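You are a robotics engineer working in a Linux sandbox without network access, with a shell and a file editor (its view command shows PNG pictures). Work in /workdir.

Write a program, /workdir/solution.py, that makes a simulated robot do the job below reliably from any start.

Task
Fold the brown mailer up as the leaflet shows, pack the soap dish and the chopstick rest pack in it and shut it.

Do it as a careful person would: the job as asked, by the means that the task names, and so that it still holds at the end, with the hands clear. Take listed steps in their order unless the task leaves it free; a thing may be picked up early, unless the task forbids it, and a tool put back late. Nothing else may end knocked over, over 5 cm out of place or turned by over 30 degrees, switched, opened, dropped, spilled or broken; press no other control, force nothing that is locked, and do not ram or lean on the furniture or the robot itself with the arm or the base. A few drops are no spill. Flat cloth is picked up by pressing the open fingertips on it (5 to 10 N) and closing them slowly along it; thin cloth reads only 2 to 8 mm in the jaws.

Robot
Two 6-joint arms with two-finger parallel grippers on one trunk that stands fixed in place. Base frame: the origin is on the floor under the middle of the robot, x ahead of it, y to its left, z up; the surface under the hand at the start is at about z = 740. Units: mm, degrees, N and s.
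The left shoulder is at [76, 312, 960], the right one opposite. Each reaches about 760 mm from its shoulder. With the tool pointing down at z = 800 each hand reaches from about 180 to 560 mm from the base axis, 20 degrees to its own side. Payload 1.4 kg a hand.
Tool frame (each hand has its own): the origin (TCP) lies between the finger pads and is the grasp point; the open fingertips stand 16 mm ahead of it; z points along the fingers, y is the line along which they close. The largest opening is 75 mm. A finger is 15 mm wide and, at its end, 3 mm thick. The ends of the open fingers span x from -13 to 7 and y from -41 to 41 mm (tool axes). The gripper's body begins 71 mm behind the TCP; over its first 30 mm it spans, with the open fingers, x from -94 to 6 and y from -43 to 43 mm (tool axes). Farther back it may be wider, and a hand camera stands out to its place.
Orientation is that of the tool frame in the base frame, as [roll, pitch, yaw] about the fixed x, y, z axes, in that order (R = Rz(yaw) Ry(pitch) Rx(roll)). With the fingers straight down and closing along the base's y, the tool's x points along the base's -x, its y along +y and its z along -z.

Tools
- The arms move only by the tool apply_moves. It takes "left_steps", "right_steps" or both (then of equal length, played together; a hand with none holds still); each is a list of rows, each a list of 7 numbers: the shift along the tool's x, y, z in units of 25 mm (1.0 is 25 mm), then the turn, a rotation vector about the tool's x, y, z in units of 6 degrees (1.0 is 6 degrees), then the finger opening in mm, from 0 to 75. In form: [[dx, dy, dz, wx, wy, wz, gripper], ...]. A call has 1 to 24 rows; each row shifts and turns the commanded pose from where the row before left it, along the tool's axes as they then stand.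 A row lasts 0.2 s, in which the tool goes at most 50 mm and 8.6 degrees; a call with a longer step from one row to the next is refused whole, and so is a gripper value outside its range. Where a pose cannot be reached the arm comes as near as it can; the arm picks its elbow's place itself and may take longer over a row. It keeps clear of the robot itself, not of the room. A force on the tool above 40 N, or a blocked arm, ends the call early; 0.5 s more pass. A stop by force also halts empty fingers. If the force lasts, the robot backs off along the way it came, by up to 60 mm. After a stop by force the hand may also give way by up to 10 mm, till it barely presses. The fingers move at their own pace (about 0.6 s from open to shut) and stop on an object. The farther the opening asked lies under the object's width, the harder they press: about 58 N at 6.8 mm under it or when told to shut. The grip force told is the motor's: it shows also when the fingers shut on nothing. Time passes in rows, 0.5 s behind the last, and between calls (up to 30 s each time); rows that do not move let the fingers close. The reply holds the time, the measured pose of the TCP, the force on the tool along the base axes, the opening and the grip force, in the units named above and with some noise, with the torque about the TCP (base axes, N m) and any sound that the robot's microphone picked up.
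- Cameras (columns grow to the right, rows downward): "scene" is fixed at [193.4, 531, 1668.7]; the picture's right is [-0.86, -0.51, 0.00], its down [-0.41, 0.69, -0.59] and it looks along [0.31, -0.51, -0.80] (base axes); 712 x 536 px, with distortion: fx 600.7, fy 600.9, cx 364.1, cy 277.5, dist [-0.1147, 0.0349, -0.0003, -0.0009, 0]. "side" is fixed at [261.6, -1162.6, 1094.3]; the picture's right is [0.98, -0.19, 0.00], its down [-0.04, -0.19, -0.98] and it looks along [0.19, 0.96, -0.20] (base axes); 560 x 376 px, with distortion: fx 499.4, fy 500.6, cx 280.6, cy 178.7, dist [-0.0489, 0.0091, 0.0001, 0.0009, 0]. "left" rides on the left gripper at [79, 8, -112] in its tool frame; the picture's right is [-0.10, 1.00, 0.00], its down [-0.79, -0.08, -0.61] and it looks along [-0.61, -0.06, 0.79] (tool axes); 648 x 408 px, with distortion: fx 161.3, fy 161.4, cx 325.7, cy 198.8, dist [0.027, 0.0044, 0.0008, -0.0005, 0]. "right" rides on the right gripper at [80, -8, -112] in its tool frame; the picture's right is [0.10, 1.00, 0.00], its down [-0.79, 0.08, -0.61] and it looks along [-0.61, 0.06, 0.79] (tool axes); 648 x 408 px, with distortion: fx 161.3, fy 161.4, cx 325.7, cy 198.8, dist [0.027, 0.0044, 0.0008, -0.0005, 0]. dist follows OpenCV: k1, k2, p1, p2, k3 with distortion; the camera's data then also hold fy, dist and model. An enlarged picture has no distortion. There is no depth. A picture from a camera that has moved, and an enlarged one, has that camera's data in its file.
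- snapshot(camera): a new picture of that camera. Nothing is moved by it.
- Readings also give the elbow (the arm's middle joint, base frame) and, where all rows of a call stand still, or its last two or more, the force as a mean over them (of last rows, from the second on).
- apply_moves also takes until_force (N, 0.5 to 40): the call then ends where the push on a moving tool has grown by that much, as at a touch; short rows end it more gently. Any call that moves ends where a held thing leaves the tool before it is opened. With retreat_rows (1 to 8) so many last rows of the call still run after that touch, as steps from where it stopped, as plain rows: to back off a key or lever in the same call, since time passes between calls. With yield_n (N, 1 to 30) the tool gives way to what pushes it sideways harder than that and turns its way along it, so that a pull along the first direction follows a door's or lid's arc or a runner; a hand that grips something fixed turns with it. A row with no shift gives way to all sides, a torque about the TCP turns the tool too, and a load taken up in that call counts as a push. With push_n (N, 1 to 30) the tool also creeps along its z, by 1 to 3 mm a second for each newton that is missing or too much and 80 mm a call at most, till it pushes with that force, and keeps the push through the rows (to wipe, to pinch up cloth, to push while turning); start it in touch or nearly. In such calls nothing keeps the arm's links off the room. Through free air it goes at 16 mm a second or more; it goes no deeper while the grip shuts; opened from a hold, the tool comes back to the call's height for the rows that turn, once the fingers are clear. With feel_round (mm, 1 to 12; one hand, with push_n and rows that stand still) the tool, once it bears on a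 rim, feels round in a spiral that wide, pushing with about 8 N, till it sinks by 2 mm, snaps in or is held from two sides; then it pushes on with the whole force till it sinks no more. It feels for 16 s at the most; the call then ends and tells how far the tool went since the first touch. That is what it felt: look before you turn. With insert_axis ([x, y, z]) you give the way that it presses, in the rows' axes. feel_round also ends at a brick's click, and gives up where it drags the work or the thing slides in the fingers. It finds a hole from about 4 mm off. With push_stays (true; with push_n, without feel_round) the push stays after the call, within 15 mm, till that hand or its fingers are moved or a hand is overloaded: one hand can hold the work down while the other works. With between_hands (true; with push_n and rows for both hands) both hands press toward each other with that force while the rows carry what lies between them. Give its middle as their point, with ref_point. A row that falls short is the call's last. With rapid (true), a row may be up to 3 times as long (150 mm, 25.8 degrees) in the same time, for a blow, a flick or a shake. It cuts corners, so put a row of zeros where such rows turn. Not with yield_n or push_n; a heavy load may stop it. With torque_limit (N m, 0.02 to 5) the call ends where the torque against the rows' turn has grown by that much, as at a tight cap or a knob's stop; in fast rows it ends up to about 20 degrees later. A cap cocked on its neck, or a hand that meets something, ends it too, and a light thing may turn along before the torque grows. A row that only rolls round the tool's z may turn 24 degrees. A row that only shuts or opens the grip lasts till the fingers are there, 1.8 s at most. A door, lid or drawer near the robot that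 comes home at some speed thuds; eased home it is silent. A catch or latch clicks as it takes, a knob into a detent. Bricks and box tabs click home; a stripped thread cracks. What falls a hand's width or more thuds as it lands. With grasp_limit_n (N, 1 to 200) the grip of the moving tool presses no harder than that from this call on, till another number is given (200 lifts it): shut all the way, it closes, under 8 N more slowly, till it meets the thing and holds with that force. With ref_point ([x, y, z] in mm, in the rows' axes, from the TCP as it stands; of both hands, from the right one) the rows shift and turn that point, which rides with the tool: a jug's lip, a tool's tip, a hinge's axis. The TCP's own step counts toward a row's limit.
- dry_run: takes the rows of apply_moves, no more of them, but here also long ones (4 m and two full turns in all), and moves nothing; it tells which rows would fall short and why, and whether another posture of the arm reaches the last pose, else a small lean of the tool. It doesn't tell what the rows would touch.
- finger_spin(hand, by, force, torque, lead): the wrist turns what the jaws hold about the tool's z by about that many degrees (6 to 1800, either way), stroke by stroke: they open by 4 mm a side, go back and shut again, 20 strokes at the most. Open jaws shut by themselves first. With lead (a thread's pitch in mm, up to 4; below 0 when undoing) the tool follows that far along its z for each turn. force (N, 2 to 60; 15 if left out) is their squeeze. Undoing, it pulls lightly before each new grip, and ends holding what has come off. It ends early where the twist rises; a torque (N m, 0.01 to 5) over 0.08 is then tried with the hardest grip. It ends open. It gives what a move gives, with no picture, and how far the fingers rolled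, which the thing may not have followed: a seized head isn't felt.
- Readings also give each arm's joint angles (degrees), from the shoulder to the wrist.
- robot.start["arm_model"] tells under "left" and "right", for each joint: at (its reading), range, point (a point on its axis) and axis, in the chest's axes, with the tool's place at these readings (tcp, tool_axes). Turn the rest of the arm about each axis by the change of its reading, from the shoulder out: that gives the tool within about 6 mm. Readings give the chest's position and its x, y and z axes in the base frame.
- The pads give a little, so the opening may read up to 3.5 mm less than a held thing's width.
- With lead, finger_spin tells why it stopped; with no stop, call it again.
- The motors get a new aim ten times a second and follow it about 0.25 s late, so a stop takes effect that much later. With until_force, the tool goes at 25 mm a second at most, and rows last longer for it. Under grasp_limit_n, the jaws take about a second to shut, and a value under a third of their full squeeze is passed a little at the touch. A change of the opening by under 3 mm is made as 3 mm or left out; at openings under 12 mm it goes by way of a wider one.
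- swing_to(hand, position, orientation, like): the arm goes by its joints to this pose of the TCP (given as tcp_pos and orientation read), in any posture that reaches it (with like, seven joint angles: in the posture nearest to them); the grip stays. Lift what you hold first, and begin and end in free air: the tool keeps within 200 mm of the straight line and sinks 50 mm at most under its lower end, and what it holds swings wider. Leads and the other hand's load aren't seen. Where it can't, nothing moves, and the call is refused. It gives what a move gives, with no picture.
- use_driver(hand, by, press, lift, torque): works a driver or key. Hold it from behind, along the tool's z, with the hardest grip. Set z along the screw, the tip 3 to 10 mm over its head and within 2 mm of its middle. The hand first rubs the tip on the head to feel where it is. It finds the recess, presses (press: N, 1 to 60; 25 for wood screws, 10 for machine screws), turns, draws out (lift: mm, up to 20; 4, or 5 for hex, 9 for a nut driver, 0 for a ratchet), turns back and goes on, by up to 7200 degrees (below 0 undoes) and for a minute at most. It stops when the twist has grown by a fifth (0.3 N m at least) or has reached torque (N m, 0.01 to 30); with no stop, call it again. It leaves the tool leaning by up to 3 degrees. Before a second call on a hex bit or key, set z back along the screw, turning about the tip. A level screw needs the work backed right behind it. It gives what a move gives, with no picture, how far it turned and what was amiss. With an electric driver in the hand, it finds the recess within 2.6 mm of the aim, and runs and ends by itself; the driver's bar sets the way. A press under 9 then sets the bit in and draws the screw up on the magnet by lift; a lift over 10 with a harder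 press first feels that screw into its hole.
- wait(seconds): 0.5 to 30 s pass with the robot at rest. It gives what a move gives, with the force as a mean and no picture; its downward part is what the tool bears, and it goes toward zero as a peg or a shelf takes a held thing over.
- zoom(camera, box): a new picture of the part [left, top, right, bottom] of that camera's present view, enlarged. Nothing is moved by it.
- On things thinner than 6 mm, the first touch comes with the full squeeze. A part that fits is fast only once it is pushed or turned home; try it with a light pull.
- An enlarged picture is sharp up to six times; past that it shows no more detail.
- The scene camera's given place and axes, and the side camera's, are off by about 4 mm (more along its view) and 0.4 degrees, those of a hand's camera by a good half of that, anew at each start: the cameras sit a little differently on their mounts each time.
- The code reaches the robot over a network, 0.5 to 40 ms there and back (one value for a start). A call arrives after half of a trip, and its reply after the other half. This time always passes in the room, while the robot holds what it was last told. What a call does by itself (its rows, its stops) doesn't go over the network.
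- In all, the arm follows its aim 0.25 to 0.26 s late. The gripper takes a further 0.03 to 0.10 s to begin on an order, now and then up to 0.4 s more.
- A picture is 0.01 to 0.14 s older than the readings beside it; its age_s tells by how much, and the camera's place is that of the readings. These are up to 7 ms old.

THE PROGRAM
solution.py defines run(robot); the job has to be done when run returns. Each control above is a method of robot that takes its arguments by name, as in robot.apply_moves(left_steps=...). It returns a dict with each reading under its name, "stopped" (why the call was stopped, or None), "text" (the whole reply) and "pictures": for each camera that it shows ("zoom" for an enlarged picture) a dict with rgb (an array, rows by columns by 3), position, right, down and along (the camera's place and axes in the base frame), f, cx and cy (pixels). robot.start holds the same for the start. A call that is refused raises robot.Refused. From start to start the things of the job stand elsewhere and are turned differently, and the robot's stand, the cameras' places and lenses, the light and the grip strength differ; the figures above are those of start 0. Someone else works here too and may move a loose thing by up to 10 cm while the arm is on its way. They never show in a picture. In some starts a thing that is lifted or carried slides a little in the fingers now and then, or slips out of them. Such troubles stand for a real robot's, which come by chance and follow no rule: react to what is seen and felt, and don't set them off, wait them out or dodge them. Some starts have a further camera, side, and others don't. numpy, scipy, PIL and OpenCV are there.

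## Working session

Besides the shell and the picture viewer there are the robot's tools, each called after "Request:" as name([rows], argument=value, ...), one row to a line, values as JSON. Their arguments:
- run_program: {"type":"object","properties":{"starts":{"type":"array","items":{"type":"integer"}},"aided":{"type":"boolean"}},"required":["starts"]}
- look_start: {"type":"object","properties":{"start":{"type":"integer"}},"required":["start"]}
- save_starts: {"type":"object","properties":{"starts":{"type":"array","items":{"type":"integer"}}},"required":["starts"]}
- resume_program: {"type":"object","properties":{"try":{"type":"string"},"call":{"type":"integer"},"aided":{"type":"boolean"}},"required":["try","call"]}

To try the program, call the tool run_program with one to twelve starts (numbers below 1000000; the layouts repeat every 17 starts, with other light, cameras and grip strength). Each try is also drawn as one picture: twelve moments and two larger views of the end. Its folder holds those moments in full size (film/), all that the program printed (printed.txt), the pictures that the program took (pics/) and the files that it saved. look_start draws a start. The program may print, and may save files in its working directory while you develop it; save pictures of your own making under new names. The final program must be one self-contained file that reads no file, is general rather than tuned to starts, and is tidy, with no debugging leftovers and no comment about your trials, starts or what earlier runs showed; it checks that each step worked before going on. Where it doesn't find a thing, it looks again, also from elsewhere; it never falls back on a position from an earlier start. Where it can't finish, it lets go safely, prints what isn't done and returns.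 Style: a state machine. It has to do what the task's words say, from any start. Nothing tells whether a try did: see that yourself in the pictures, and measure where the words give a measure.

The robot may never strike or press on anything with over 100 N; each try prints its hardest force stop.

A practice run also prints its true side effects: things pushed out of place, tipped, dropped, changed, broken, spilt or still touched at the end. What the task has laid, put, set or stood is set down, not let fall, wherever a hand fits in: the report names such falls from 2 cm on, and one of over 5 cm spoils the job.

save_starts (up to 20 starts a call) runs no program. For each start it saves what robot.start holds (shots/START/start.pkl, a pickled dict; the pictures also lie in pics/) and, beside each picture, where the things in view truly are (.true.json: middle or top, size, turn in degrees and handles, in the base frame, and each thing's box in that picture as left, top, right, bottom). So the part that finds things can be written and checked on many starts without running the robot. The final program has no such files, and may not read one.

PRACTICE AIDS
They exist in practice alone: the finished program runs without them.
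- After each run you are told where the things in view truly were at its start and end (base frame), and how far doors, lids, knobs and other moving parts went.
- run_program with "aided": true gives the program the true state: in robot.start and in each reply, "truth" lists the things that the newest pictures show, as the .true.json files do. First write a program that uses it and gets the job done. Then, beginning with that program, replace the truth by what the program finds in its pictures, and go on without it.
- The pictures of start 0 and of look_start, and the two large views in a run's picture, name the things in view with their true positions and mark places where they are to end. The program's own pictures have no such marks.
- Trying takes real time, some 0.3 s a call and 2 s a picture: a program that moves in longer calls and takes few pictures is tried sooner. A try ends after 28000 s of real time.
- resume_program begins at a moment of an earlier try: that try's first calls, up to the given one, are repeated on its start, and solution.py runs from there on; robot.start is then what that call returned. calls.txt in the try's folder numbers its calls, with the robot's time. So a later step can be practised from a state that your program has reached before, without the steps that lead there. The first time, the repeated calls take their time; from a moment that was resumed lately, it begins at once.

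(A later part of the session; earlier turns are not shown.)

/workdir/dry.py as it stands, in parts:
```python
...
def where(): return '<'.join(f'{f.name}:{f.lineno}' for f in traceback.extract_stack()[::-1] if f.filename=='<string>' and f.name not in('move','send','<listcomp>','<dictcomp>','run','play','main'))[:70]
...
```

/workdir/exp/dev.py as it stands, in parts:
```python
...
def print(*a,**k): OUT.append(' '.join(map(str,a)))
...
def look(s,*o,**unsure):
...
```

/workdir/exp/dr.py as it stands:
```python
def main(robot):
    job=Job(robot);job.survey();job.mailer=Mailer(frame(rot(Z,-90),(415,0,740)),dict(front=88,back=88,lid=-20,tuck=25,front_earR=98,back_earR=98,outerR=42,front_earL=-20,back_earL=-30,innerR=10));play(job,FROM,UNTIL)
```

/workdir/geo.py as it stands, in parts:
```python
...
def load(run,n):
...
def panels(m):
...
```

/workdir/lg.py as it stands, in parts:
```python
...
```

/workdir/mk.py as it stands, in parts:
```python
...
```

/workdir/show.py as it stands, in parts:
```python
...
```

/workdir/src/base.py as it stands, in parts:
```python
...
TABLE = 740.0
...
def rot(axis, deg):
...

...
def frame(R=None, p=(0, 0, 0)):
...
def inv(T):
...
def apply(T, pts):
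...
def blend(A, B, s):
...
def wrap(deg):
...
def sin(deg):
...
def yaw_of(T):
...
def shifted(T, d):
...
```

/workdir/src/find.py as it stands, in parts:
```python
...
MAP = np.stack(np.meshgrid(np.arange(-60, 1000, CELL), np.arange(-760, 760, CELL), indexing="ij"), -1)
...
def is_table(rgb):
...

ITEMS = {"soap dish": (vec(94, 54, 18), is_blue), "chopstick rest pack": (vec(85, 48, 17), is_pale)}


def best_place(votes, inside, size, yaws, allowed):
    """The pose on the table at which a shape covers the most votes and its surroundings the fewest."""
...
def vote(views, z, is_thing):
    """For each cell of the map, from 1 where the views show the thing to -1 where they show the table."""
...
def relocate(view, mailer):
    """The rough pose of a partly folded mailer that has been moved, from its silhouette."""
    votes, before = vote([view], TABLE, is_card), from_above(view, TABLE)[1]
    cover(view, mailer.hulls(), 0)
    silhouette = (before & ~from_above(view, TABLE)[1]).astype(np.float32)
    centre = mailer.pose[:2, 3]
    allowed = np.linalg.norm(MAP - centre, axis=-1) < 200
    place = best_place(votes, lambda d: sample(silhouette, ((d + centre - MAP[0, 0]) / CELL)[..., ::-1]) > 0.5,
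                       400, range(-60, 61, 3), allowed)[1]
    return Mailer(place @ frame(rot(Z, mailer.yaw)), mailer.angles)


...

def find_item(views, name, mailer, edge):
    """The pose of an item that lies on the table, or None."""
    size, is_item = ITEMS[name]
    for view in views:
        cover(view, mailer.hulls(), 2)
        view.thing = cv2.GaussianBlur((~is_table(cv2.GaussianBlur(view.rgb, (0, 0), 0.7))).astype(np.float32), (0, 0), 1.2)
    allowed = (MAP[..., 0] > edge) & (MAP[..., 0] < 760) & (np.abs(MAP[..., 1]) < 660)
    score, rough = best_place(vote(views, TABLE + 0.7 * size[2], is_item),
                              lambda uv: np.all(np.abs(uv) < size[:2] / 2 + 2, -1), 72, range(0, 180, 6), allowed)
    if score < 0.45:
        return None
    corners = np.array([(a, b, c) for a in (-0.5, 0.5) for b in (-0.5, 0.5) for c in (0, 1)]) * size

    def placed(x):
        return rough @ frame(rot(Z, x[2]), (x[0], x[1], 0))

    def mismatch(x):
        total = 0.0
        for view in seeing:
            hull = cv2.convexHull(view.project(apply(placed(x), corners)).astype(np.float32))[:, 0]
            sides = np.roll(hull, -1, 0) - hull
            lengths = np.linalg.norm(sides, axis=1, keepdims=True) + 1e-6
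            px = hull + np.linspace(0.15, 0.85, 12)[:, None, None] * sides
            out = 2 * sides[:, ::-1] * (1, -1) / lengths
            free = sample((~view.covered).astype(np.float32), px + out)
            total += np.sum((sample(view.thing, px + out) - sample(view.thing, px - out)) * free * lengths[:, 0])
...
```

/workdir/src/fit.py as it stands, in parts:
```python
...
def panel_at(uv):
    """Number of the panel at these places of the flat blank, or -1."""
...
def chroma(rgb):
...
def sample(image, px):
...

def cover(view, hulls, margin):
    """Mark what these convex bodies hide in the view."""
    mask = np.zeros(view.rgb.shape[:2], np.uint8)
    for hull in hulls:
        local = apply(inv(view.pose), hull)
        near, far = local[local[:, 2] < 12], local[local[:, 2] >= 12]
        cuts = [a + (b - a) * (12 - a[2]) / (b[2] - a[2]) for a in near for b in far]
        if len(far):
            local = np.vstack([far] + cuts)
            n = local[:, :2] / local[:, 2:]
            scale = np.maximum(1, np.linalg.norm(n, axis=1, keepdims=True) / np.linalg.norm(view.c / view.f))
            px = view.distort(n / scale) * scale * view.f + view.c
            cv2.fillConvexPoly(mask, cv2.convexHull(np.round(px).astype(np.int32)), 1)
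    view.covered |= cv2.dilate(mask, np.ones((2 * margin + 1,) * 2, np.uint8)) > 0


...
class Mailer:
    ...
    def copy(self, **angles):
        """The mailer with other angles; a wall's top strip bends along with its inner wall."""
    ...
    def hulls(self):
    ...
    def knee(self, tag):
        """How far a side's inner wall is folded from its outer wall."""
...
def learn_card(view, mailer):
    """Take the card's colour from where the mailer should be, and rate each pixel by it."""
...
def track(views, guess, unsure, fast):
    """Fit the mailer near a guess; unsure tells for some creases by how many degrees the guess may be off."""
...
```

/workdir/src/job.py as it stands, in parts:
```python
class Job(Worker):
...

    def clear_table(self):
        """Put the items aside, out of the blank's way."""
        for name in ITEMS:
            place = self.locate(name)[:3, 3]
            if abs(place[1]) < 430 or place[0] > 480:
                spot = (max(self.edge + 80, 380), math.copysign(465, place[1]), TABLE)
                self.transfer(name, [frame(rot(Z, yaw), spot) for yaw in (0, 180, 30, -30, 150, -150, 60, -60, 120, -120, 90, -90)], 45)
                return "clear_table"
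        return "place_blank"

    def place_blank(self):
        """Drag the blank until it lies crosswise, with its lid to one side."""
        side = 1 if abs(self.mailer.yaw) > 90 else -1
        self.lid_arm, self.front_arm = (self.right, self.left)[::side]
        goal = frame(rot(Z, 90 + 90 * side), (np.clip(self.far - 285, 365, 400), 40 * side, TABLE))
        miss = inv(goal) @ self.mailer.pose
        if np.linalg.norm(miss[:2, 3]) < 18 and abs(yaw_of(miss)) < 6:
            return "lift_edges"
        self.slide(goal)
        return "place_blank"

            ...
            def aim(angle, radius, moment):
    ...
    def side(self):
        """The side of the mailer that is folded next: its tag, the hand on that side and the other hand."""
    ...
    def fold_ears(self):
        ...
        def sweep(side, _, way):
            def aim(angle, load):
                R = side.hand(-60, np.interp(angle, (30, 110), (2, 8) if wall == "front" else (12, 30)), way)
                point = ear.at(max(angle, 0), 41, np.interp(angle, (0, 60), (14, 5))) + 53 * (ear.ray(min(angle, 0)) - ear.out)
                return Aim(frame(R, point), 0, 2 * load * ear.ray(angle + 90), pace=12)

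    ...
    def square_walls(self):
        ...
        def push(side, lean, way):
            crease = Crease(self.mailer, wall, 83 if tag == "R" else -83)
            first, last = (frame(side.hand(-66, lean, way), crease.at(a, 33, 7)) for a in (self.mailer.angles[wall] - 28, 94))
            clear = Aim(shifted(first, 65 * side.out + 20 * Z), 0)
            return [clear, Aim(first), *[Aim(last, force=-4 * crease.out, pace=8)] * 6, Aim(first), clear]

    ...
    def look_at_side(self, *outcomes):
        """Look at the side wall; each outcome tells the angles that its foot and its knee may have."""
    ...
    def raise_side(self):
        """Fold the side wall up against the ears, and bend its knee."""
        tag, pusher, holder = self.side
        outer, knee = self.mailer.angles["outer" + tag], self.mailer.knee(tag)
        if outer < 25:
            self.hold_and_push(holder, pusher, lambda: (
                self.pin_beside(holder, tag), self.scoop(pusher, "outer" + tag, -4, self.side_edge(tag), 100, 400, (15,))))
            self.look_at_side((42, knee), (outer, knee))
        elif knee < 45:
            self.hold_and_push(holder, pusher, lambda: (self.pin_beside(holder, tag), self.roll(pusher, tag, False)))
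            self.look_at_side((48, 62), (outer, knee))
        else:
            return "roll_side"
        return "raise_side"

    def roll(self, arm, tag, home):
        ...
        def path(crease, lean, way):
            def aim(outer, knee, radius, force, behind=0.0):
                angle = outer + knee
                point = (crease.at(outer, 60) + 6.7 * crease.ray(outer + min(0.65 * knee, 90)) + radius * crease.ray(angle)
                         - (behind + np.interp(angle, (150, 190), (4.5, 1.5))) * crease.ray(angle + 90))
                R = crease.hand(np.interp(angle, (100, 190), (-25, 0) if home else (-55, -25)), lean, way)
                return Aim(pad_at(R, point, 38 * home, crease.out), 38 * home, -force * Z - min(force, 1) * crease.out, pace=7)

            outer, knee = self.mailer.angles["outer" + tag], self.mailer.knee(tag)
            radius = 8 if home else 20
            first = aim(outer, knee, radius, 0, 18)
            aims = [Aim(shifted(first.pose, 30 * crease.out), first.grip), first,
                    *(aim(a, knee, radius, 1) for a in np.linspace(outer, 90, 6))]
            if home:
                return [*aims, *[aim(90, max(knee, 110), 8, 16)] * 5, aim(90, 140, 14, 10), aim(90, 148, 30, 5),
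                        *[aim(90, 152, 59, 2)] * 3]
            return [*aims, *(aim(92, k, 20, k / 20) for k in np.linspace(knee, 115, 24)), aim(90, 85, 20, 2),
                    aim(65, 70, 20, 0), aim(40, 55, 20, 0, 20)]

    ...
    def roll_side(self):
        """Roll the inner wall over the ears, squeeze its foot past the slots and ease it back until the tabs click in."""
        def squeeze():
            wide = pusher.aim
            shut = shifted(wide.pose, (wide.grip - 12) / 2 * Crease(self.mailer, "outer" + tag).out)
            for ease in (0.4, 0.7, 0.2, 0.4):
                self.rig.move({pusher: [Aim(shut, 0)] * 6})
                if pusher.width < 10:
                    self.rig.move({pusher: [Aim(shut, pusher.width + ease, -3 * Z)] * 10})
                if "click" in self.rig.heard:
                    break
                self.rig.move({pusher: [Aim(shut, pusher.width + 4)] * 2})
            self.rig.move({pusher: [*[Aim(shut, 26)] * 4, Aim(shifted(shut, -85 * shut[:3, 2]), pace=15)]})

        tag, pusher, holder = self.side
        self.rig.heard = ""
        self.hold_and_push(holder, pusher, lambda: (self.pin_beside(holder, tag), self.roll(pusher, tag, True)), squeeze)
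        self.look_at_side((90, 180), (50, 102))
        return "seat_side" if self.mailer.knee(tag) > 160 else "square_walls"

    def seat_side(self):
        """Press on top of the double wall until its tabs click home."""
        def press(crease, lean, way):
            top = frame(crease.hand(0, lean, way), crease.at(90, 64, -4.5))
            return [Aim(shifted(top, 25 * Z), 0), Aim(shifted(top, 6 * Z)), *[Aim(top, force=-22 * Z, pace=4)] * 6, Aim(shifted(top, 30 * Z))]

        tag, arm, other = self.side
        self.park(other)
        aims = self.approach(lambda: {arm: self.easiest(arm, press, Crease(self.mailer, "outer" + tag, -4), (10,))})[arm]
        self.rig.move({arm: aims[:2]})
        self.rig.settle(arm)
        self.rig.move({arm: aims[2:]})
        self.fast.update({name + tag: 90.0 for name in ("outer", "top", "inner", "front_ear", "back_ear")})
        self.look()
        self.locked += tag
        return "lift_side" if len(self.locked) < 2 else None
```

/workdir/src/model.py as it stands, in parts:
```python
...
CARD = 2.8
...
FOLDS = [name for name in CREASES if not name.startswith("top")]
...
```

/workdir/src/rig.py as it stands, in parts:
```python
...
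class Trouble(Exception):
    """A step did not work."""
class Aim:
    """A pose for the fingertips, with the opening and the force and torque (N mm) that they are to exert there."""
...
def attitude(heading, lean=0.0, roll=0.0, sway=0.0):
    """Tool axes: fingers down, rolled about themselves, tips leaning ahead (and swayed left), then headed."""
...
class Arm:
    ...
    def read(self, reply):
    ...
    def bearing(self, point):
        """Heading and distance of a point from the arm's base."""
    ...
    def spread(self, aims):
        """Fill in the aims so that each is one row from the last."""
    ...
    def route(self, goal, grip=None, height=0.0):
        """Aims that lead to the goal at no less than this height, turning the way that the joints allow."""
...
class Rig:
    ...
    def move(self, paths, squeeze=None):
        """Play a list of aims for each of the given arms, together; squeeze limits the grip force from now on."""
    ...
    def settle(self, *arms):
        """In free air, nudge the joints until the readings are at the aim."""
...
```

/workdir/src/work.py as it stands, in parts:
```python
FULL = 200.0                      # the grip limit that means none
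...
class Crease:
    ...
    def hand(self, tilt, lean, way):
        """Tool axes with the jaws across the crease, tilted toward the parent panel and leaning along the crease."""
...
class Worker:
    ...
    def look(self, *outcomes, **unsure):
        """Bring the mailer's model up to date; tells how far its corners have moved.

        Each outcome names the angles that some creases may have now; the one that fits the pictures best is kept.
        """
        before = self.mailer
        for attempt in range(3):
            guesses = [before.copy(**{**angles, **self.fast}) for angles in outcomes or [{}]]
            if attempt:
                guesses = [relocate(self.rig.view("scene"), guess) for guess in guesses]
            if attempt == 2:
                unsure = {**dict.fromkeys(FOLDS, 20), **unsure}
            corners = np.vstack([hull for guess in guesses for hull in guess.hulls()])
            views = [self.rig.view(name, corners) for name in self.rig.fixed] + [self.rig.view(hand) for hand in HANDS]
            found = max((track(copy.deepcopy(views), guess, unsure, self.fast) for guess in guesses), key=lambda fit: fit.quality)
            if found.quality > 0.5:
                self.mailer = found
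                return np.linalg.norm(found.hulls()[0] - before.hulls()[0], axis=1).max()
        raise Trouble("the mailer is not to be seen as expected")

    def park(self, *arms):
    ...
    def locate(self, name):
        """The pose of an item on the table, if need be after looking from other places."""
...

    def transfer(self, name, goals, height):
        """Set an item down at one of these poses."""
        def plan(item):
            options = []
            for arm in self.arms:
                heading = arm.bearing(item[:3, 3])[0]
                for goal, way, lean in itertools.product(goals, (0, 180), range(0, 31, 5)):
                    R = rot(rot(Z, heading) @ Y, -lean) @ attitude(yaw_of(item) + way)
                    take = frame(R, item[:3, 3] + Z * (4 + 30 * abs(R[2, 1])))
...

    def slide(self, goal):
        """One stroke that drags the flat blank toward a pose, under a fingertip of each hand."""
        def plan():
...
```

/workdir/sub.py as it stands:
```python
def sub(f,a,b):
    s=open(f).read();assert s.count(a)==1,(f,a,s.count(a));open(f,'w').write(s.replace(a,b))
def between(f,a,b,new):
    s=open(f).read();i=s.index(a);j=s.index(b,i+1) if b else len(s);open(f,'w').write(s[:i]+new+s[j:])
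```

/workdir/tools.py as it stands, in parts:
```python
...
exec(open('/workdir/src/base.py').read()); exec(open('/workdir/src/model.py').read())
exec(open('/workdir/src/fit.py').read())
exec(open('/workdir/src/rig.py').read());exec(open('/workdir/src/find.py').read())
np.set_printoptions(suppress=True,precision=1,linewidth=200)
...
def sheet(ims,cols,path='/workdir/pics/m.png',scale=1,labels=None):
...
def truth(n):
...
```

```bash
cd /workdir && cat > trk.py <<'E'
"""offline access to recorded tracks"""
from tools import *
import io,os
exec(open('src/work.py').read());exec(open('src/job.py').read())
def undump(path):
    u=pickle.Unpickler(open(path,'rb'));u.persistent_load=lambda k:None if k=='robot' else globals()[k];return u.load()
def tracks(run):
    d=glob.glob(f'runs/{run}*')[0];T=undump(d+'/tracks.pkl');log=pickle.load(open(d+'/log.pkl','rb'))
    calls=[n for n,name,*_ in log if name in('zoom','snapshot')]
    fs=sorted(glob.glob(d+'/pics/*.png'),key=lambda f:int(f.split('/')[-1].split('_')[0]))[-len(calls):];F=dict(zip(calls,fs))
    for n,pre,guess,unsure,f,A,box in T:
        def views(n=n,pre=pre):
            out=[]
            for k,p in enumerate(pre):
                v=object.__new__(View);v.__dict__.update(copy.deepcopy(p));v.file=F[n-len(pre)+1+k];v.rgb=np.ascontiguousarray(cv2.imread(v.file)[...,::-1])
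                v.covered=np.unpackbits(v.mask)[:v.rgb[...,0].size].reshape(v.rgb.shape[:2])>0;out.append(v)
            return out
        yield n,views,guess,unsure,f,A,box
E
cat > a.py <<'E'
from trk import *
rows=[]
for run in ('047','053','042','037_start7','035'):
  last={}
  for n,views,guess,unsure,f,A,box in tracks(run): 
    if n not in last or f.quality>last[n][0].quality: last[n]=(f,A)
  for n,(f,A) in last.items():
    for k in FOLDS:
        if k in A:
            e=abs(f.angles[k]-A[k]) if not k.startswith('inner') else abs(f.knee(k[-1])-A[k]-A.get('top'+k[-1],0))
            rows.append((run,n,k,e,f.sought[k],f.found[k]/max(f.sought[k],1),f.spread.get(k,0)))
print(len(rows))
print('wrong',[(r[0],r[1],r[2],round(r[3]),round(r[4]),round(r[5],2)) for r in rows if r[3]>10][:25])
print('low',[(r[0],r[1],r[2],round(r[3]),round(r[4]),round(r[5],2)) for r in rows if r[3]<5 and r[5]<.45 and r[4]>15 and not(r[0]=='053' and r[1]>515)][:30])
E
python3 a.py
```

```text
887
wrong [('047', 415, 'outerR', 23, 111, np.float64(0.37)), ('047', 415, 'innerR', 76, 97, np.float64(0.23)), ('047', 421, 'outerR', 24, 101, np.float64(0.41)), ('047', 421, 'innerR', 76, 129, np.float64(0.34)), ('047', 452, 'outerR', 27, 102, np.float64(0.43)), ('047', 452, 'innerR', 76, 123, np.float64(0.34)), ('047', 486, 'outerR', 27, 100, np.float64(0.32)), ('047', 486, 'innerR', 77, 99, np.float64(0.28)), ('047', 498, 'outerR', 30, 107, np.float64(0.34)), ('047', 498, 'innerR', 76, 126, np.float64(0.27)), ('047', 503, 'outerR', 30, 113, np.float64(0.34)), ('047', 503, 'innerR', 76, 101, np.float64(0.25)), ('047', 515, 'outerR', 30, 109, np.float64(0.39)), ('047', 515, 'innerR', 76, 102, np.float64(0.28)), ('047', 520, 'outerR', 29, 112, np.float64(0.45)), ('047', 520, 'innerR', 76, 100, np.float64(0.24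)), ('047', 529, 'outerR', 30, 113, np.float64(0.34)), ('047', 529, 'innerR', 76, 92, np.float64(0.35)), ('047', 534, 'outerR', 30, 102, np.float64(0.38)), ('047', 534, 'innerR', 76, 100, np.float64(0.27)), ('047', 543, 'outerR', 29, 99, np.float64(0.34)), ('047', 543, 'innerR', 76, 95, np.float64(0.24)), ('047', 548, 'outerR', 29, 110, np.float64(0.35)), ('047', 548, 'innerR', 76, 94, np.float64(0.23)), ('047', 558, 'outerR', 29, 111, np.float64(0.37))]
low [('047', 503, 'front_earR', 0, 49, np.float64(0.42)), ('047', 529, 'lid', 0, 15, np.float64(0.36)), ('047', 548, 'front_earR', 0, 53, np.float64(0.43)), ('047', 563, 'front_earR', 1, 56, np.float64(0.36)), ('047', 575, 'back_earR', 0, 74, np.float64(0.42)), ('047', 575, 'front_earL', 1, 42, np.float64(0.33)), ('047', 581, 'front_earL', 1, 41, np.float64(0.35)), ('047', 581, 'back_earL', 1, 49, np.float64(0.4)), ('047', 610, 'front_earL', 1, 41, np.float64(0.26)), ('047', 610, 'back_earL', 1, 49, np.float64(0.43)), ('053', 495, 'innerR', 1, 81, np.float64(0.37)), ('053', 507, 'back', 2, 55, np.float64(0.38)), ('053', 507, 'innerR', 1, 103, np.float64(0.37)), ('053', 507, 'outerL', 0, 28, np.float64(0.14))]
```

```bash
cd /workdir && python3 - <<'E'
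from sub import *
open('src/fit.py','a').write('''

def mend(views, mailer, fast):
    """Seek widely for the panels whose outlines the views do not bear out, and keep what fits clearly better."""
    lost = [name for name in FOLDS if name not in fast and mailer.found[name] < 0.45 * mailer.sought[name] - 3]
    if not lost:
        return mailer
    other = track(views, mailer, dict.fromkeys(lost, 40), fast)
    better = other.quality > mailer.quality and sum(other.found.values()) > sum(mailer.found.values()) + 12
    return other if better else mailer
''')
sub('src/work.py','''            if found.quality > 0.5:
''','''            found = mend(views, found, self.fast)
            if found.quality > 0.5:
''')
sub('src/job.py','R = side.hand(-60, np.interp(angle, (30, 110), (2, 8) if wall == "front" else (12, 30)), way)','''R = side.hand(np.interp(angle, (70, 150), (-46, -60)),
                              np.interp(angle, (30, 110), (2, 8) if wall == "front" else (12, 30)), way)''')
sub('exp/dr.py','innerR=10','innerR=25')
E
cat > a.py <<'E'
from trk import *
def errs(f,A):
    E={k:abs(f.angles[k]-A[k]) if not k.startswith('inner') else abs(f.knee(k[-1])-A[k]-A.get('top'+k[-1],0)) for k in FOLDS if k in A}
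    return {k:round(e) for k,e in E.items() if e>8}
for run in ('047','053','042','037_start7','035'):
  last={}
  for n,views,guess,unsure,f,A,box in tracks(run): 
    if n not in last or f.quality>last[n][0].quality: last[n]=(f,A,views)
  for n,(f,A,views) in last.items():
    if run=='047' and n>460: continue
    t=time.time();g=mend(views(),f,{})
    if errs(f,A) or errs(g,A): print(run,n,errs(f,A),'->',errs(g,A),f'{f.quality:.2f} {g.quality:.2f} {time.time()-t:.1f}s')
E
python3 a.py; sed -i 's/outerR=42/outerR=0/;s/front=88/front=80/' exp/dr.py; FROM=square_walls UNTIL=roll_side python3 mk.py dr && PANEL="innerR" python3 dry.py
```

```text
047 415 {'outerR': 23, 'innerR': 76} -> {} 0.73 0.89 2.1s
047 421 {'outerR': 24, 'innerR': 76} -> {} 0.71 0.90 2.2s
047 452 {'outerR': 27, 'innerR': 76} -> {'outerR': 27, 'innerR': 76} 0.73 0.73 1.5s
053 443 {'innerR': 9} -> {'back_earR': 85, 'innerR': 9} 0.80 0.81 1.4s
053 449 {'back_earR': 8, 'innerR': 9} -> {'back_earR': 8, 'innerR': 9} 0.77 0.77 1.4s
053 507 {'back_earL': 77, 'innerL': 16} -> {} 0.57 0.75 6.1s
053 512 {'innerL': 16} -> {} 0.76 0.87 2.1s
053 524 {'front': 8, 'front_earL': 32, 'innerL': 19} -> {'front': 13, 'lid': 9, 'innerR': 11, 'front_earL': 36, 'outerL': 19, 'innerL': 142} 0.24 0.36 7.8s
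053 529 {'front_earL': 30, 'back_earL': 76, 'innerL': 19} -> {'lid': 95, 'outerR': 22, 'innerR': 37, 'front_earL': 23, 'back_earL': 165, 'innerL': 71} 0.32 0.38 7.0s
053 534 {'lid': 11, 'front_earL': 30, 'back_earL': 75, 'outerL': 8, 'innerL': 45} -> {'back': 90, 'lid': 27, 'outerR': 21, 'innerR': 34, 'front_earL': 21, 'back_earL': 89, 'innerL': 127} 0.30 0.40 7.6s
panel(6.1, 'h8', 'innerR', 'right') hold_and_push:1188<square_walls:1399
panel(8.8, 'h8', 'innerR', 'right') hold_and_push:1190<square_walls:1399
panel(0.0, 'h6', 'innerR', 'right') hold_and_push:1190<raise_side:1420
dry done 45 s
```

```bash
cd /workdir && python3 - <<'E'
from sub import *
sub('src/job.py','''        self.look_at_side((90, 180), (50, 102))
        return "seat_side" if self.mailer.knee(tag) > 160 else "square_walls"
''','''        if "click" not in self.rig.heard:
            self.look_at_side((90, 180), (50, 102))
            return "square_walls" if self.mailer.angles["outer" + tag] < 70 else "roll_side"
        self.fast.update({name + tag: 90.0 for name in ("outer", "top", "inner", "front_ear", "back_ear")})
        return "seat_side"
''')
sub('src/job.py','''        self.fast.update({name + tag: 90.0 for name in ("outer", "top", "inner", "front_ear", "back_ear")})
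        self.look()
''','''        self.look()
''')
sub('src/job.py','''            outer, knee = self.mailer.angles["outer" + tag], self.mailer.knee(tag)
            radius''','''            outer, knee = self.mailer.angles["outer" + tag], min(self.mailer.knee(tag), 110)
            radius''')
sub('src/job.py','aim(90, max(knee, 110), 8, 16)','aim(90, 110, 8, 16)')
sub('src/job.py','side.hand(-66, lean, way)','side.hand(-63, lean, way)')
E
python3 mk.py all 053 490
```

```text
(no output)
```

Request:
resume_program(try="053_start12", call=490, aided=true)

```text
start 12: the program ran to its end; ended at 632 s after 98 calls; force stops 0; side effects: none; picture: runs/054_start12/film.png
truly, at the start (base frame, mm): brown mailer middle [384.0, -7.0, 741.0], turned -128.0 degrees; soap dish middle [530.0, 313.0, 749.0], turned 112.0 degrees; brown mailer inside top [387.0, -9.0, 743.0], turned -128.0 degrees; chopstick rest pack middle [433.0, -319.0, 748.0], turned 134.0 degrees; brown mailer right back ear middle [379.0, -155.0, 741.0], turned to 0.0 degrees (shut 90.0, open 0.0); brown mailer right outer wall middle [306.0, -109.0, 741.0], turned to -0.0 degrees (shut 90.0, open 0.0); brown mailer right wall top middle [285.0, -135.0, 741.0], turned to 0.0 degrees (shut 90.0, open 0.0); brown mailer right inner wall middle [265.0, -161.0, 741.0], turned to 0.0 degrees (shut 90.0, open 0.0); brown mailer right lid wing middle [456.0, -200.0, 741.0], turned to 0.0 degrees (shut 90.0, open 0.0); brown mailer back wall middle [453.0, -60.0, 741.0], turned to -0.0 degrees (shut 90.0, open 0.0); brown mailer right front ear middle [242.0, -50.0, 741.0], turned to -0.0 degrees (shut 90.0, open 0.0); brown mailer lid middle [521.0, -113.0, 741.0], turned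 to -0.0 degrees (shut 90.0, open 0.0); brown mailer front wall middle [315.0, 46.0, 741.0], turned to 0.0 degrees (shut 90.0, open 0.0); brown mailer tuck flap middle [587.0, -163.0, 741.0], turned to -0.0 degrees (shut 90.0, open 0.0); brown mailer left back ear middle [526.0, 36.0, 741.0], turned to 0.0 degrees (shut 90.0, open 0.0); brown mailer left lid wing middle [589.0, -27.0, 741.0], turned to 0.0 degrees (shut 90.0, open 0.0)
truly, at the end (base frame, mm): brown mailer middle [422.0, -9.0, 741.0], turned -93.0 degrees; soap dish middle [381.0, 459.0, 749.0], turned 180.0 degrees; brown mailer inside top [426.0, -9.0, 743.0], turned -93.0 degrees; chopstick rest pack middle [380.0, -464.0, 748.0], turned 180.0 degrees; brown mailer left wall top middle [426.0, 86.0, 802.0], turned to 87.8 degrees (shut 90.0, open 0.0); brown mailer left inner wall middle [426.0, 82.0, 772.0], turned to 91.5 degrees (shut 90.0, open 0.0); brown mailer left outer wall middle [426.0, 89.0, 772.0], turned to 89.6 degrees (shut 90.0, open 0.0); brown mailer left front ear middle [394.0, 87.0, 770.0], turned to 90.0 degrees (shut 90.0, open 0.0); brown mailer left lid wing middle [504.0, 96.0, 855.0], turned to -1.3 degrees (shut 90.0, open 0.0); brown mailer left back ear middle [458.0, 84.0, 770.0], turned to 89.8 degrees (shut 90.0, open 0.0); brown mailer lid middle [498.0, -13.0, 854.0], turned to -19.8 degrees (shut 90.0, open 0.0); brown mailer front wall middle [364.0, -6.0, 771.0], turned to 89.4 degrees (shut 90.0, open 0.0); brown mailer back wall middle [479.0, -12.0, 772.0], turned to 89.8 degrees (shut 90.0, open 0.0); brown mailer tuck flap middle [517.0, -14.0, 933.0], turned to 20.8 degrees (shut 90.0, open 0.0); brown mailer right wall top middle [417.0, -104.0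, 801.0], turned to 92.8 degrees (shut 90.0, open 0.0); brown mailer right inner wall middle [417.0, -101.0, 772.0], turned to 86.5 degrees (shut 90.0, open 0.0)
truly, parts that move: brown mailer right back ear turns from 90 (shut) to 0 (open) degrees: 0 at the start, 0 to 98.7 on the way, 89.7 at the end; brown mailer right outer wall turns from 90 (shut) to 0 (open) degrees: -0 at the start, -0 to 90.4 on the way, 89.6 at the end; brown mailer right wall top turns from 90 (shut) to 0 (open) degrees: 0 at the start, 0 to 98.7 on the way, 92.8 at the end; brown mailer right inner wall turns from 90 (shut) to 0 (open) degrees: 0 at the start, 0 to 110.9 on the way, 86.5 at the end; brown mailer right lid wing turns from 90 (shut) to 0 (open) degrees: 0 at the start, -1.4 to 0 on the way, -1.4 at the end; brown mailer back wall turns from 90 (shut) to 0 (open) degrees: -0 at the start, -0 to 91 on the way, 89.8 at the end; brown mailer right front ear turns from 90 (shut) to 0 (open) degrees: -0 at the start, -0 to 97.1 on the way, 89.6 at the end; brown mailer lid turns from 90 (shut) to 0 (open) degrees: -0 at the start, -19.8 to -0 on the way, -19.8 at the end
real 170 == None cp588 t632
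```

```bash
cd /workdir && ./p
```

```text
runs/054_start12
== fold_ears cp490 t0
[507] q.82 box 419,-9,-92 back=90 beL=96
[524] q.84 box 419,-8,-92 feL=99
== square_walls cp524 t548
== raise_side cp524 t548
[541] q.80.72 box 421,-10,-93 innerL=22 BAD kneeL:10/23
[546] q.79 box 421,-10,-93 outerL=37 BAD outerL:42/37 kneeL:12/23
[558] q.80.73 box 421,-10,-93 feL=94 outerL=44 topL=40
== roll_side cp558 t593
 ! 571 heard: click, click
== seat_side cp573 t618
[579] q.80 box 422,-9,-93 beL=90 feL=90 innerL=98 outerL=90 topL=82
[588] q.86 box 422,-9,-93 innerL=92 topL=88
== None cp588 t632
```

```bash
cd /workdir
ls runs/054_start12/pics | tail -8 | tr '\n' ' '; ./show.py last zoom 590 600 2 0.8
```

```text
642_zoom.json 642_zoom.png 643_zoom.json 643_zoom.png 644_left.json 644_left.png 645_right.json 645_right.png ['593_zoom', '594_zoom', '598_zoom', '599_zoom']
```

View /workdir/pics/m.png

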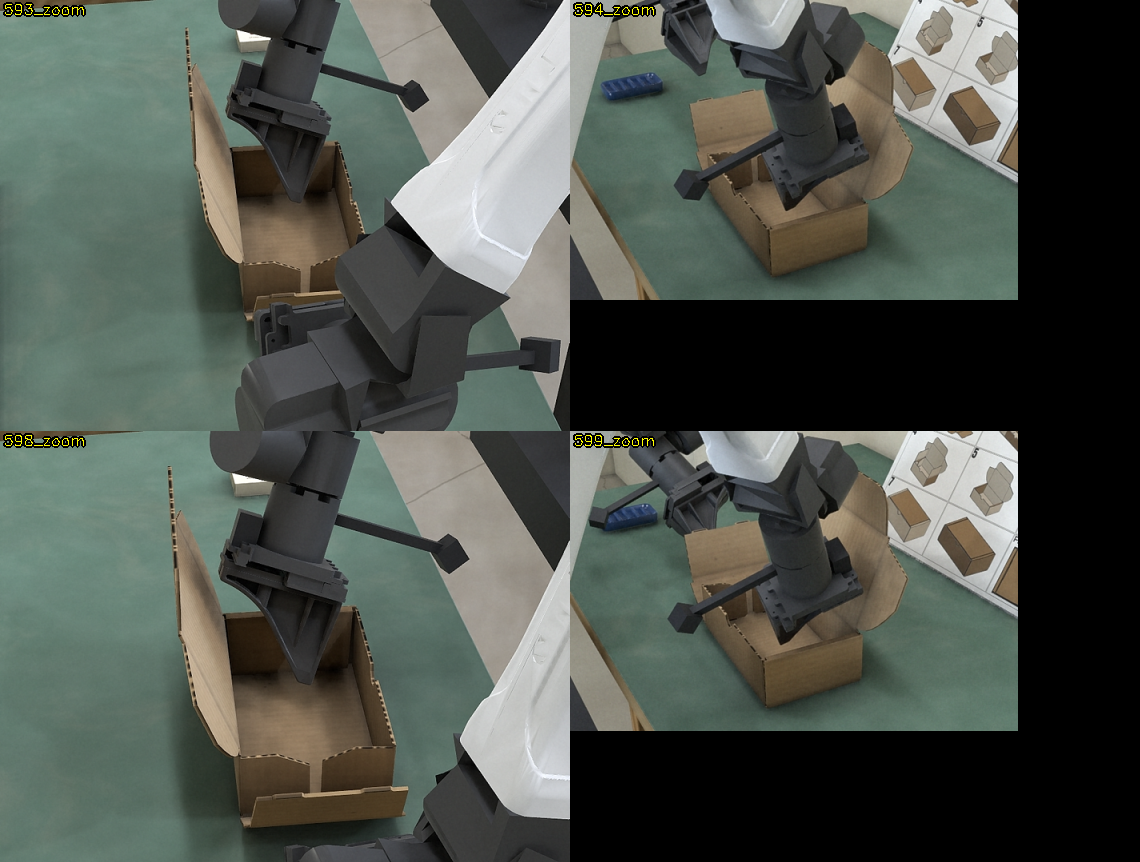

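```bash
cd /workdir && python3 - <<'E'
from sub import *
between('src/work.py','    def transfer(self','    def slide(self','''    def transfer(self, name, ways):
        """Carry an item. ways(arm, item) lists the choices, each as a cost and the fingertips' poses from taking to putting."""
        def plan(item):
            options = []
            for arm in self.arms:
                for cost, poses in ways(arm, item):
                    room = arm.room([*poses, shifted(poses[0], 50 * Z)])
                    options.append((20 * min(room, 8) + 0.05 * (room - arm.bearing(item[:3, 3])[1]) - cost, arm, poses))
            return max(options, key=lambda option: option[0])[1:]

        arm, poses = plan(self.locate(name))
        for _ in range(4):
            self.park(*(other for other in self.arms if other is not arm))
            self.rig.move({arm: arm.route(shifted(poses[1], 25 * Z), 75, 90)}, FULL)
            self.look()
            before, (arm, poses) = poses, plan(self.locate(name))
            if np.linalg.norm(poses[0] - before[0]) < 12:
                break
        take, *between, above, put = poses
        self.rig.move({arm: arm.route(shifted(take, 22 * Z), 75, poses[1][2, 3] - TABLE)})
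        self.rig.settle(arm)
        self.rig.move({arm: [Aim(take, 75, pace=8)]})
        self.rig.move({arm: [Aim(take, 0)] * 6}, 10)
        self.rig.move({arm: [Aim(shifted(take, 15 * Z), pace=8), *(Aim(pose, pace=20) for pose in (*between, above))]})
        self.rig.settle(arm)
        if abs(arm.width - ITEMS[name][0][1]) > 8:
            raise Trouble(f"the {name} is not in the hand")
        self.rig.move({arm: [Aim(frame(put[:3, :3], (*above[:2, 3], put[2, 3] + 10)), pace=12), Aim(put, force=-1.5 * Z, pace=4)]})
        self.rig.move({arm: [*[Aim(put, arm.width + 10)] * 3, Aim(above, pace=15)]})
        return arm

''')
between('src/job.py','    def clear_table(self','    def place_blank(self','''    def clear_table(self):
        """Put the items aside, out of the blank's way."""
        def ways(arm, item):
            spot = (max(self.edge + 80, 380), math.copysign(465, item[1, 3]), TABLE)
            across = rot(Z, arm.bearing(item[:3, 3])[0]) @ Y
            for yaw, way, lean in itertools.product(range(0, 360, 30), (0, 180), range(0, 31, 5)):
                R = rot(across, -lean) @ attitude(yaw_of(item) + way)
                take = frame(R, item[:3, 3] + Z * (4 + 30 * abs(R[2, 1])))
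                put = frame(rot(Z, yaw), spot) @ inv(item) @ take
                if abs(wrap(yaw - yaw_of(item))) < 120:
                    yield lean + 120 * abs(R[2, 1]) + abs(sin(yaw)), [take, shifted(take, 25 * Z), shifted(put, 25 * Z), put]

        for name in ITEMS:
            place = self.locate(name)[:3, 3]
            if abs(place[1]) < 430 or place[0] > 480:
                self.transfer(name, ways)
                return "clear_table"
        return "place_blank"

''')
sub('src/job.py','''< 2 else None''','''< 2 else "pack"

    def pack(self):
        """Set the items down side by side in the mailer, clear of where the wings and the tuck flap go."""
        def ways(arm, item):
            slot = self.mailer.pose @ frame(rot(Z, 90), (33 * sign, 0, CARD))
            hold = frame(attitude(0, 24), (-4, 0, 5))
            for way in (0, 180):
                take, put = item @ frame(rot(Z, way)) @ hold, slot @ hold
                near = blend(take, put, max(0.0, 1 - 150 / np.linalg.norm((put - take)[:3, 3])))
                low = [] if np.allclose(near, take) else [shifted(take, 25 * Z), shifted(near, 25 * Z)]
                yield abs(yaw_of(take @ inv(put))) / 10, [take, *low, shifted(near, 85 * Z), shifted(put, 85 * Z), shifted(put, 6 * slot[:3, 0])]

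        places = {name: inv(self.mailer.pose) @ self.locate(name) for name in ITEMS}
        for name, sign in zip(sorted(ITEMS, key=lambda name: places[name][0, 3]), (-1, 1)):
            u, v, _ = apply(places[name], BLOCK * ITEMS[name][0]).T
            print(name,places[name][:3,3],yaw_of(places[name]),self.rig.robot.truth.get(name,{}).get('centre'))
            if np.abs(u).max() > 76 or v.min() < -47 or v.max() > 65:
                arm = self.transfer(name, ways)
                overhead = self.mailer.pose @ frame(attitude(90 + 90 * arm.side, 8), (-25 * arm.side, 0, 120))
                self.rig.move({arm: arm.route(overhead, 0, 120)})
                return "pack"
        return None
''')
between('src/find.py','def find_item(','    def placed(x)','''def find_item(views, name, mailer, edge):
    """The pose of an item that lies on the table or on the mailer's floor, or None."""
    size, is_item = ITEMS[name]
    floor, *panels = mailer.hulls()
    for view in views:
        learn_card(view, mailer)
        cover(view, panels, 2)
        view.rgb = np.where((silhouette(view, [floor], 2) & (view.card > 0.3))[..., None], GREEN, view.rgb)
        view.thing = cv2.GaussianBlur((~is_table(cv2.GaussianBlur(view.rgb, (0, 0), 0.7))).astype(np.float32), (0, 0), 1.2)
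    allowed = (MAP[..., 0] > edge) & (MAP[..., 0] < 760) & (np.abs(MAP[..., 1]) < 660)
    score, rough = best_place(vote(views, TABLE + 0.7 * size[2], is_item),
                              lambda uv: np.all(np.abs(uv) < size[:2] / 2 + 2, -1), 72, range(0, 180, 6), allowed)
    if score < 0.45:
        return None
    rough[2, 3] += CARD * (panel_at((inv(mailer.pose) @ rough)[:2, 3]) == 0)
    corners = BLOCK * size

''')
sub('src/find.py','''is_pale)}
''','''is_pale)}
BLOCK = np.array([(a, b, c) for a in (-0.5, 0.5) for b in (-0.5, 0.5) for c in (0, 1)])
GREEN = np.array([70, 110, 90], np.uint8)    # a colour that counts as table
''')
sub('src/fit.py','''def cover(view, hulls, margin):
    """Mark what these convex bodies hide in the view."""
''','''def silhouette(view, hulls, margin):
    """The pixels that these convex bodies take up in the view."""
''')
sub('src/fit.py','''    view.covered |= cv2.dilate(mask, np.ones((2 * margin + 1,) * 2, np.uint8)) > 0
''','''    return cv2.dilate(mask, np.ones((2 * margin + 1,) * 2, np.uint8)) > 0


def cover(view, hulls, margin):
    view.covered |= silhouette(view, hulls, margin)
''')
s=open('src/find.py').read().replace('silhouette = (before','shadow = (before').replace('sample(silhouette,','sample(shadow,');open('src/find.py','w').write(s)
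E
python3 t4.py | cut -c1-100 | head -17; FROM=pack python3 mk.py all 054 588
```

```text
0 q0.96 0 edge 296 far 756 +460 | [ 5.6 -3.3] -1 | [ 3.3 19.8] -83
1 q0.97 0 edge 244 far 672 +428 | [1.5 1.2] -1 | [-0.   0.5] -2
2 q0.93 -0 edge 188 far 672 +484 | [-1.4 -2.8] 0 | [-3.6 -1.8] 0
3 q0.94 -0 edge 204 far 672 +468 | [ 5.3 -5. ] 1 | [  9.8 -14.4] -1
4 q0.96 -0 edge 196 far 680 +484 | [5.3 0.6] 2 | [ 0.8 -2.3] 0
5 q0.93 0 edge 296 far 720 +424 | None | [-0.7 -2. ] -1
6 q0.95 -0 edge 304 far 748 +444 | [ 0.4 -4.6] 0 | [-2.1 -1.1] -5
7 q0.96 0 edge 236 far 700 +464 | [-4.9  5.3] -0 | [-3.2  1.9] -1
8 q0.97 0 edge 190 far 660 +470 | [ 0.8 -2.1] -1 | [ 1.5 -4.7] 0
9 q0.68 0 edge 300 far 772 +472 | [6.2 3.9] 0 | [ 9.3 -1.8] 2
10 q0.96 1 edge 292 far 768 +476 | [1.7 9.1] 1 | [1.3 4.9] -0
11 q0.96 -0 edge 244 far 716 +472 | [ 2.6 -2.7] 1 | [ 2.5 -3.6] -0
12 q0.97 1 edge 236 far 708 +472 | [-0.1  1.5] 0 | [ 2.4 -0.4] 1
13 q0.96 -0 edge 192 far 660 +468 | [1.  1.9] 2 | [-0.4 -3.9] -0
14 q0.92 -0 edge 252 far 700 +448 | [ 5.5 -5.6] -1 | [  5.9 -10.4] 6
15 q0.97 0 edge 196 far 660 +464 | [ 0.5 -3.7] 1 | [  4.4 -10.1] -3
16 q0.96 -0 edge 184 far 640 +456 | [2.4 5.5] 2 | [-2.   3.1] 1
```

Request:
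resume_program(try="054_start12", call=588, aided=true)

```text
start 12: the program ran to its end; ended at 733 s after 101 calls; force stops 0; side effects: none; picture: runs/055_start12/film.png
truly, at the start (base frame, mm): brown mailer middle [384.0, -7.0, 741.0], turned -128.0 degrees; soap dish middle [530.0, 313.0, 749.0], turned 112.0 degrees; brown mailer inside top [387.0, -9.0, 743.0], turned -128.0 degrees; chopstick rest pack middle [433.0, -319.0, 748.0], turned 134.0 degrees; brown mailer right back ear middle [379.0, -155.0, 741.0], turned to 0.0 degrees (shut 90.0, open 0.0); brown mailer right outer wall middle [306.0, -109.0, 741.0], turned to -0.0 degrees (shut 90.0, open 0.0); brown mailer right wall top middle [285.0, -135.0, 741.0], turned to 0.0 degrees (shut 90.0, open 0.0); brown mailer right inner wall middle [265.0, -161.0, 741.0], turned to 0.0 degrees (shut 90.0, open 0.0); brown mailer right lid wing middle [456.0, -200.0, 741.0], turned to 0.0 degrees (shut 90.0, open 0.0); brown mailer back wall middle [453.0, -60.0, 741.0], turned to -0.0 degrees (shut 90.0, open 0.0); brown mailer right front ear middle [242.0, -50.0, 741.0], turned to -0.0 degrees (shut 90.0, open 0.0); brown mailer lid middle [521.0, -113.0, 741.0], turned to -0.0 degrees (shut 90.0, open 0.0); brown mailer front wall middle [315.0, 46.0, 741.0], turned to 0.0 degrees (shut 90.0, open 0.0); brown mailer tuck flap middle [587.0, -163.0, 741.0], turned to -0.0 degrees (shut 90.0, open 0.0); brown mailer left back ear middle [526.0, 36.0, 741.0], turned to 0.0 degrees (shut 90.0, open 0.0); brown mailer left lid wing middle [589.0, -27.0, 741.0], turned to 0.0 degrees (shut 90.0, open 0.0)
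truly, at the end (base frame, mm): brown mailer middle [421.0, -11.0, 741.0], turned -92.0 degrees; soap dish middle [429.0, 25.0, 752.0], turned -180.0 degrees; brown mailer inside top [425.0, -11.0, 743.0], turned -92.0 degrees; chopstick rest pack middle [423.0, 22.0, 769.0], turned -178.0 degrees; brown mailer lid middle [498.0, -14.0, 854.0], turned to -19.8 degrees (shut 90.0, open 0.0); brown mailer left wall top middle [425.0, 84.0, 802.0], turned to 87.8 degrees (shut 90.0, open 0.0); brown mailer left lid wing middle [503.0, 95.0, 855.0], turned to -1.3 degrees (shut 90.0, open 0.0); brown mailer tuck flap middle [517.0, -15.0, 933.0], turned to 20.8 degrees (shut 90.0, open 0.0); brown mailer back wall middle [479.0, -14.0, 772.0], turned to 89.8 degrees (shut 90.0, open 0.0); brown mailer left inner wall middle [425.0, 80.0, 772.0], turned to 91.5 degrees (shut 90.0, open 0.0); brown mailer front wall middle [364.0, -9.0, 771.0], turned to 89.4 degrees (shut 90.0, open 0.0); brown mailer left outer wall middle [425.0, 87.0, 772.0], turned to 89.6 degrees (shut 90.0, open 0.0); brown mailer left back ear middle [457.0, 82.0, 770.0], turned to 89.8 degrees (shut 90.0, open 0.0); brown mailer left front ear middle [393.0, 85.0, 770.0], turned to 89.9 degrees (shut 90.0, open 0.0); brown mailer right wall top middle [417.0, -106.0, 801.0], turned to 92.7 degrees (shut 90.0, open 0.0); brown mailer right inner wall middle [418.0, -102.0, 772.0], turned to 86.6 degrees (shut 90.0, open 0.0)
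truly, parts that move: brown mailer right back ear turns from 90 (shut) to 0 (open) degrees: 0 at the start, 0 to 89.7 on the way, 89.7 at the end; brown mailer right outer wall turns from 90 (shut) to 0 (open) degrees: -0 at the start, -0 to 89.6 on the way, 89.5 at the end; brown mailer right wall top turns from 90 (shut) to 0 (open) degrees: 0 at the start, 0 to 92.9 on the way, 92.7 at the end; brown mailer right inner wall turns from 90 (shut) to 0 (open) degrees: 0 at the start, 0 to 86.6 on the way, 86.6 at the end; brown mailer right lid wing turns from 90 (shut) to 0 (open) degrees: 0 at the start, -1.4 to 0 on the way, -1.4 at the end; brown mailer back wall turns from 90 (shut) to 0 (open) degrees: -0 at the start, -0 to 90.4 on the way, 89.8 at the end; brown mailer right front ear turns from 90 (shut) to 0 (open) degrees: -0 at the start, -0 to 89.6 on the way, 89.5 at the end; brown mailer lid turns from 90 (shut) to 0 (open) degrees: -0 at the start, -19.8 to -0 on the way, -19.8 at the end
real 104 EXC Trouble('the right hand cannot reach [ 430. -330. 1000.]') [('play', 1600), ('pack', 1511), ('lo
```

```bash
cd /workdir && ./p
```

```text
runs/055_start12
== pack cp588 t0
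soap dish [-466.1 -62.7 1.1] -87.93020445515019 [381.0, 459.0, 749.0]
soap dish [-27.4 5. 3. ] -90.38440095497022 [426.0, 22.0, 752.0]
chopstick rest pack [460.9 -20.1 -1.6] 92.82939693433426 [380.0, -464.0, 748.0]
chopstick rest pack [-659.1 -56.7 1.2] 94.8015294081441 [425.0, -43.0, 751.0]
EXC Trouble('the right hand cannot reach [430. -330. 1000.]') [('play', 1600), ('pack', 1511), ('locate', 1049), ('move', 736)]
```

```bash
cd /workdir && ls runs/055_start12/pics/*scene.png | sed 's/.*pics.//' | tr '\n' ' '; ./lg.py last 615 640 | cut -c1-100 | tail -8
```

```text
647_scene.png 650_scene.png 653_scene.png 661_scene.png 678_scene.png 681_scene.png 684_scene.png 693_scene.png 708_scene.png 711_scene.png 714_scene.png 723_scene.png 732_scene.png 745_scene.png 617 l10 [421  22   6] F[-3  2  3] w54 g13 r0 [ 304 -403  191] F[ 0  1 -1] w0 g41
618 l9 [420  21  92] F[-2  2 -1] w64 g0 r0 [ 304 -403  191] F[-0  1 -1] w0 g42
619 l21 [417 -33 117] F[-3  1  0] w0 g35 r0 [ 304 -403  191] F[-1  1 -0] w0 g42
629 l14 [300 395 192] F[-1 -0 -1] w0 g36 r0 [ 304 -402  191] F[-1  1 -1] w0 g42
630 l0 [300 395 192] F[-1 -0 -0] w0 g36 r9 [ 374 -467   53] F[-0 -0  1] w75 g0
638 l0 [300 395 192] F[-2 -0 -1] w0 g35 r3 [ 375 -466   24] F[ 0 -0  1] w75 g0
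639 l0 [300 395 192] F[-1  1 -1] w0 g35 r1 [ 375 -466   24] F[-0  1 -0] w75 g0
640 l0 [300 395 192] F[ 0 -1 -0] w0 g35 r1 [ 376 -468   25] F[ 2 -2  0] w75 g0
```

```bash
cd /workdir && python3 - <<'E'
from tools import *
d='runs/055_start12/pics/'
r=lambda f:cv2.imread(d+f)[...,::-1]
sheet([cv2.resize(r('711_scene.png'),(542,408),interpolation=cv2.INTER_AREA),r('713_right.png')[:,100:550]],2)
E
```

```text
(no output)
```

View /workdir/pics/m.png

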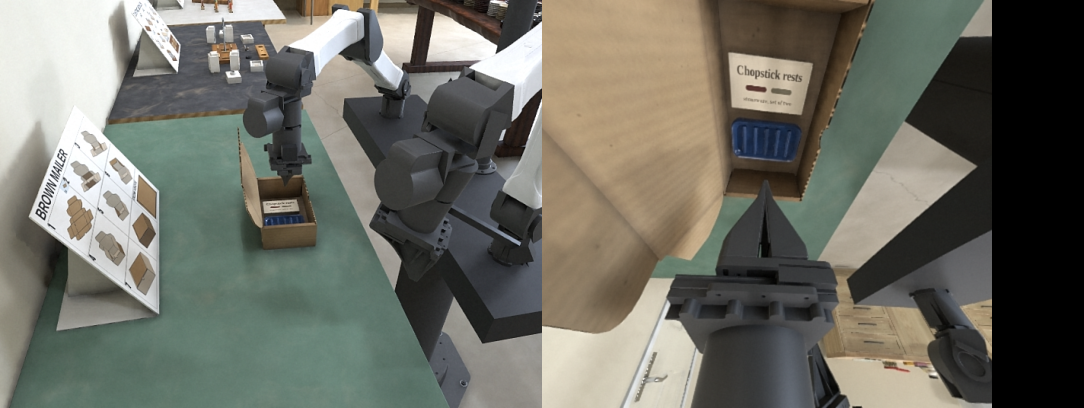

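```bash
cd /workdir && python3 - <<'E'
from tools import *
np.set_printoptions(precision=2)
d='runs/055_start12/pics/'
r=lambda f:cv2.imread(d+f)[...,::-1]
for f,P in (('713_right.png',dict(pack=(350,98),floor=(335,35),floor2=(320,168),lid=(200,120),wall=(385,80),dish=(320,140),table=(440,60))),('711_scene.png',dict(pack=(349,271),floor=(370,259),lid=(330,250),outer=(380,310),dish=(370,289),table=(250,350)))):
    im=r(f)
    for k,(x,y) in P.items():
        c=np.median(im[y-2:y+3,x-2:x+3].reshape(-1,3),0);print(f[4:9],k,c,chroma(c))
E
```

```text
right pack [186. 172. 149.] [0.08 0.14]
right floor [73. 59. 44.] [0.2  0.26]
right floor2 [56. 46. 34.] [0.18 0.26]
right lid [179. 154. 121.] [0.15 0.23]
right wall [54. 41. 27.] [0.24 0.35]
right dish [25. 39. 63.] [-0.37 -0.43]
right table [ 89. 106.  94.] [-0.16  0.11]
scene pack [188. 180. 165.] [0.04 0.08]
scene floor [33. 25. 16.] [0.23 0.34]
scene lid [151. 133. 111.] [0.12 0.17]
scene outer [94. 80. 56.] [0.15 0.33]
scene dish [25. 39. 64.] [-0.37 -0.44]
scene table [102. 126. 114.] [-0.2  0.1]
```

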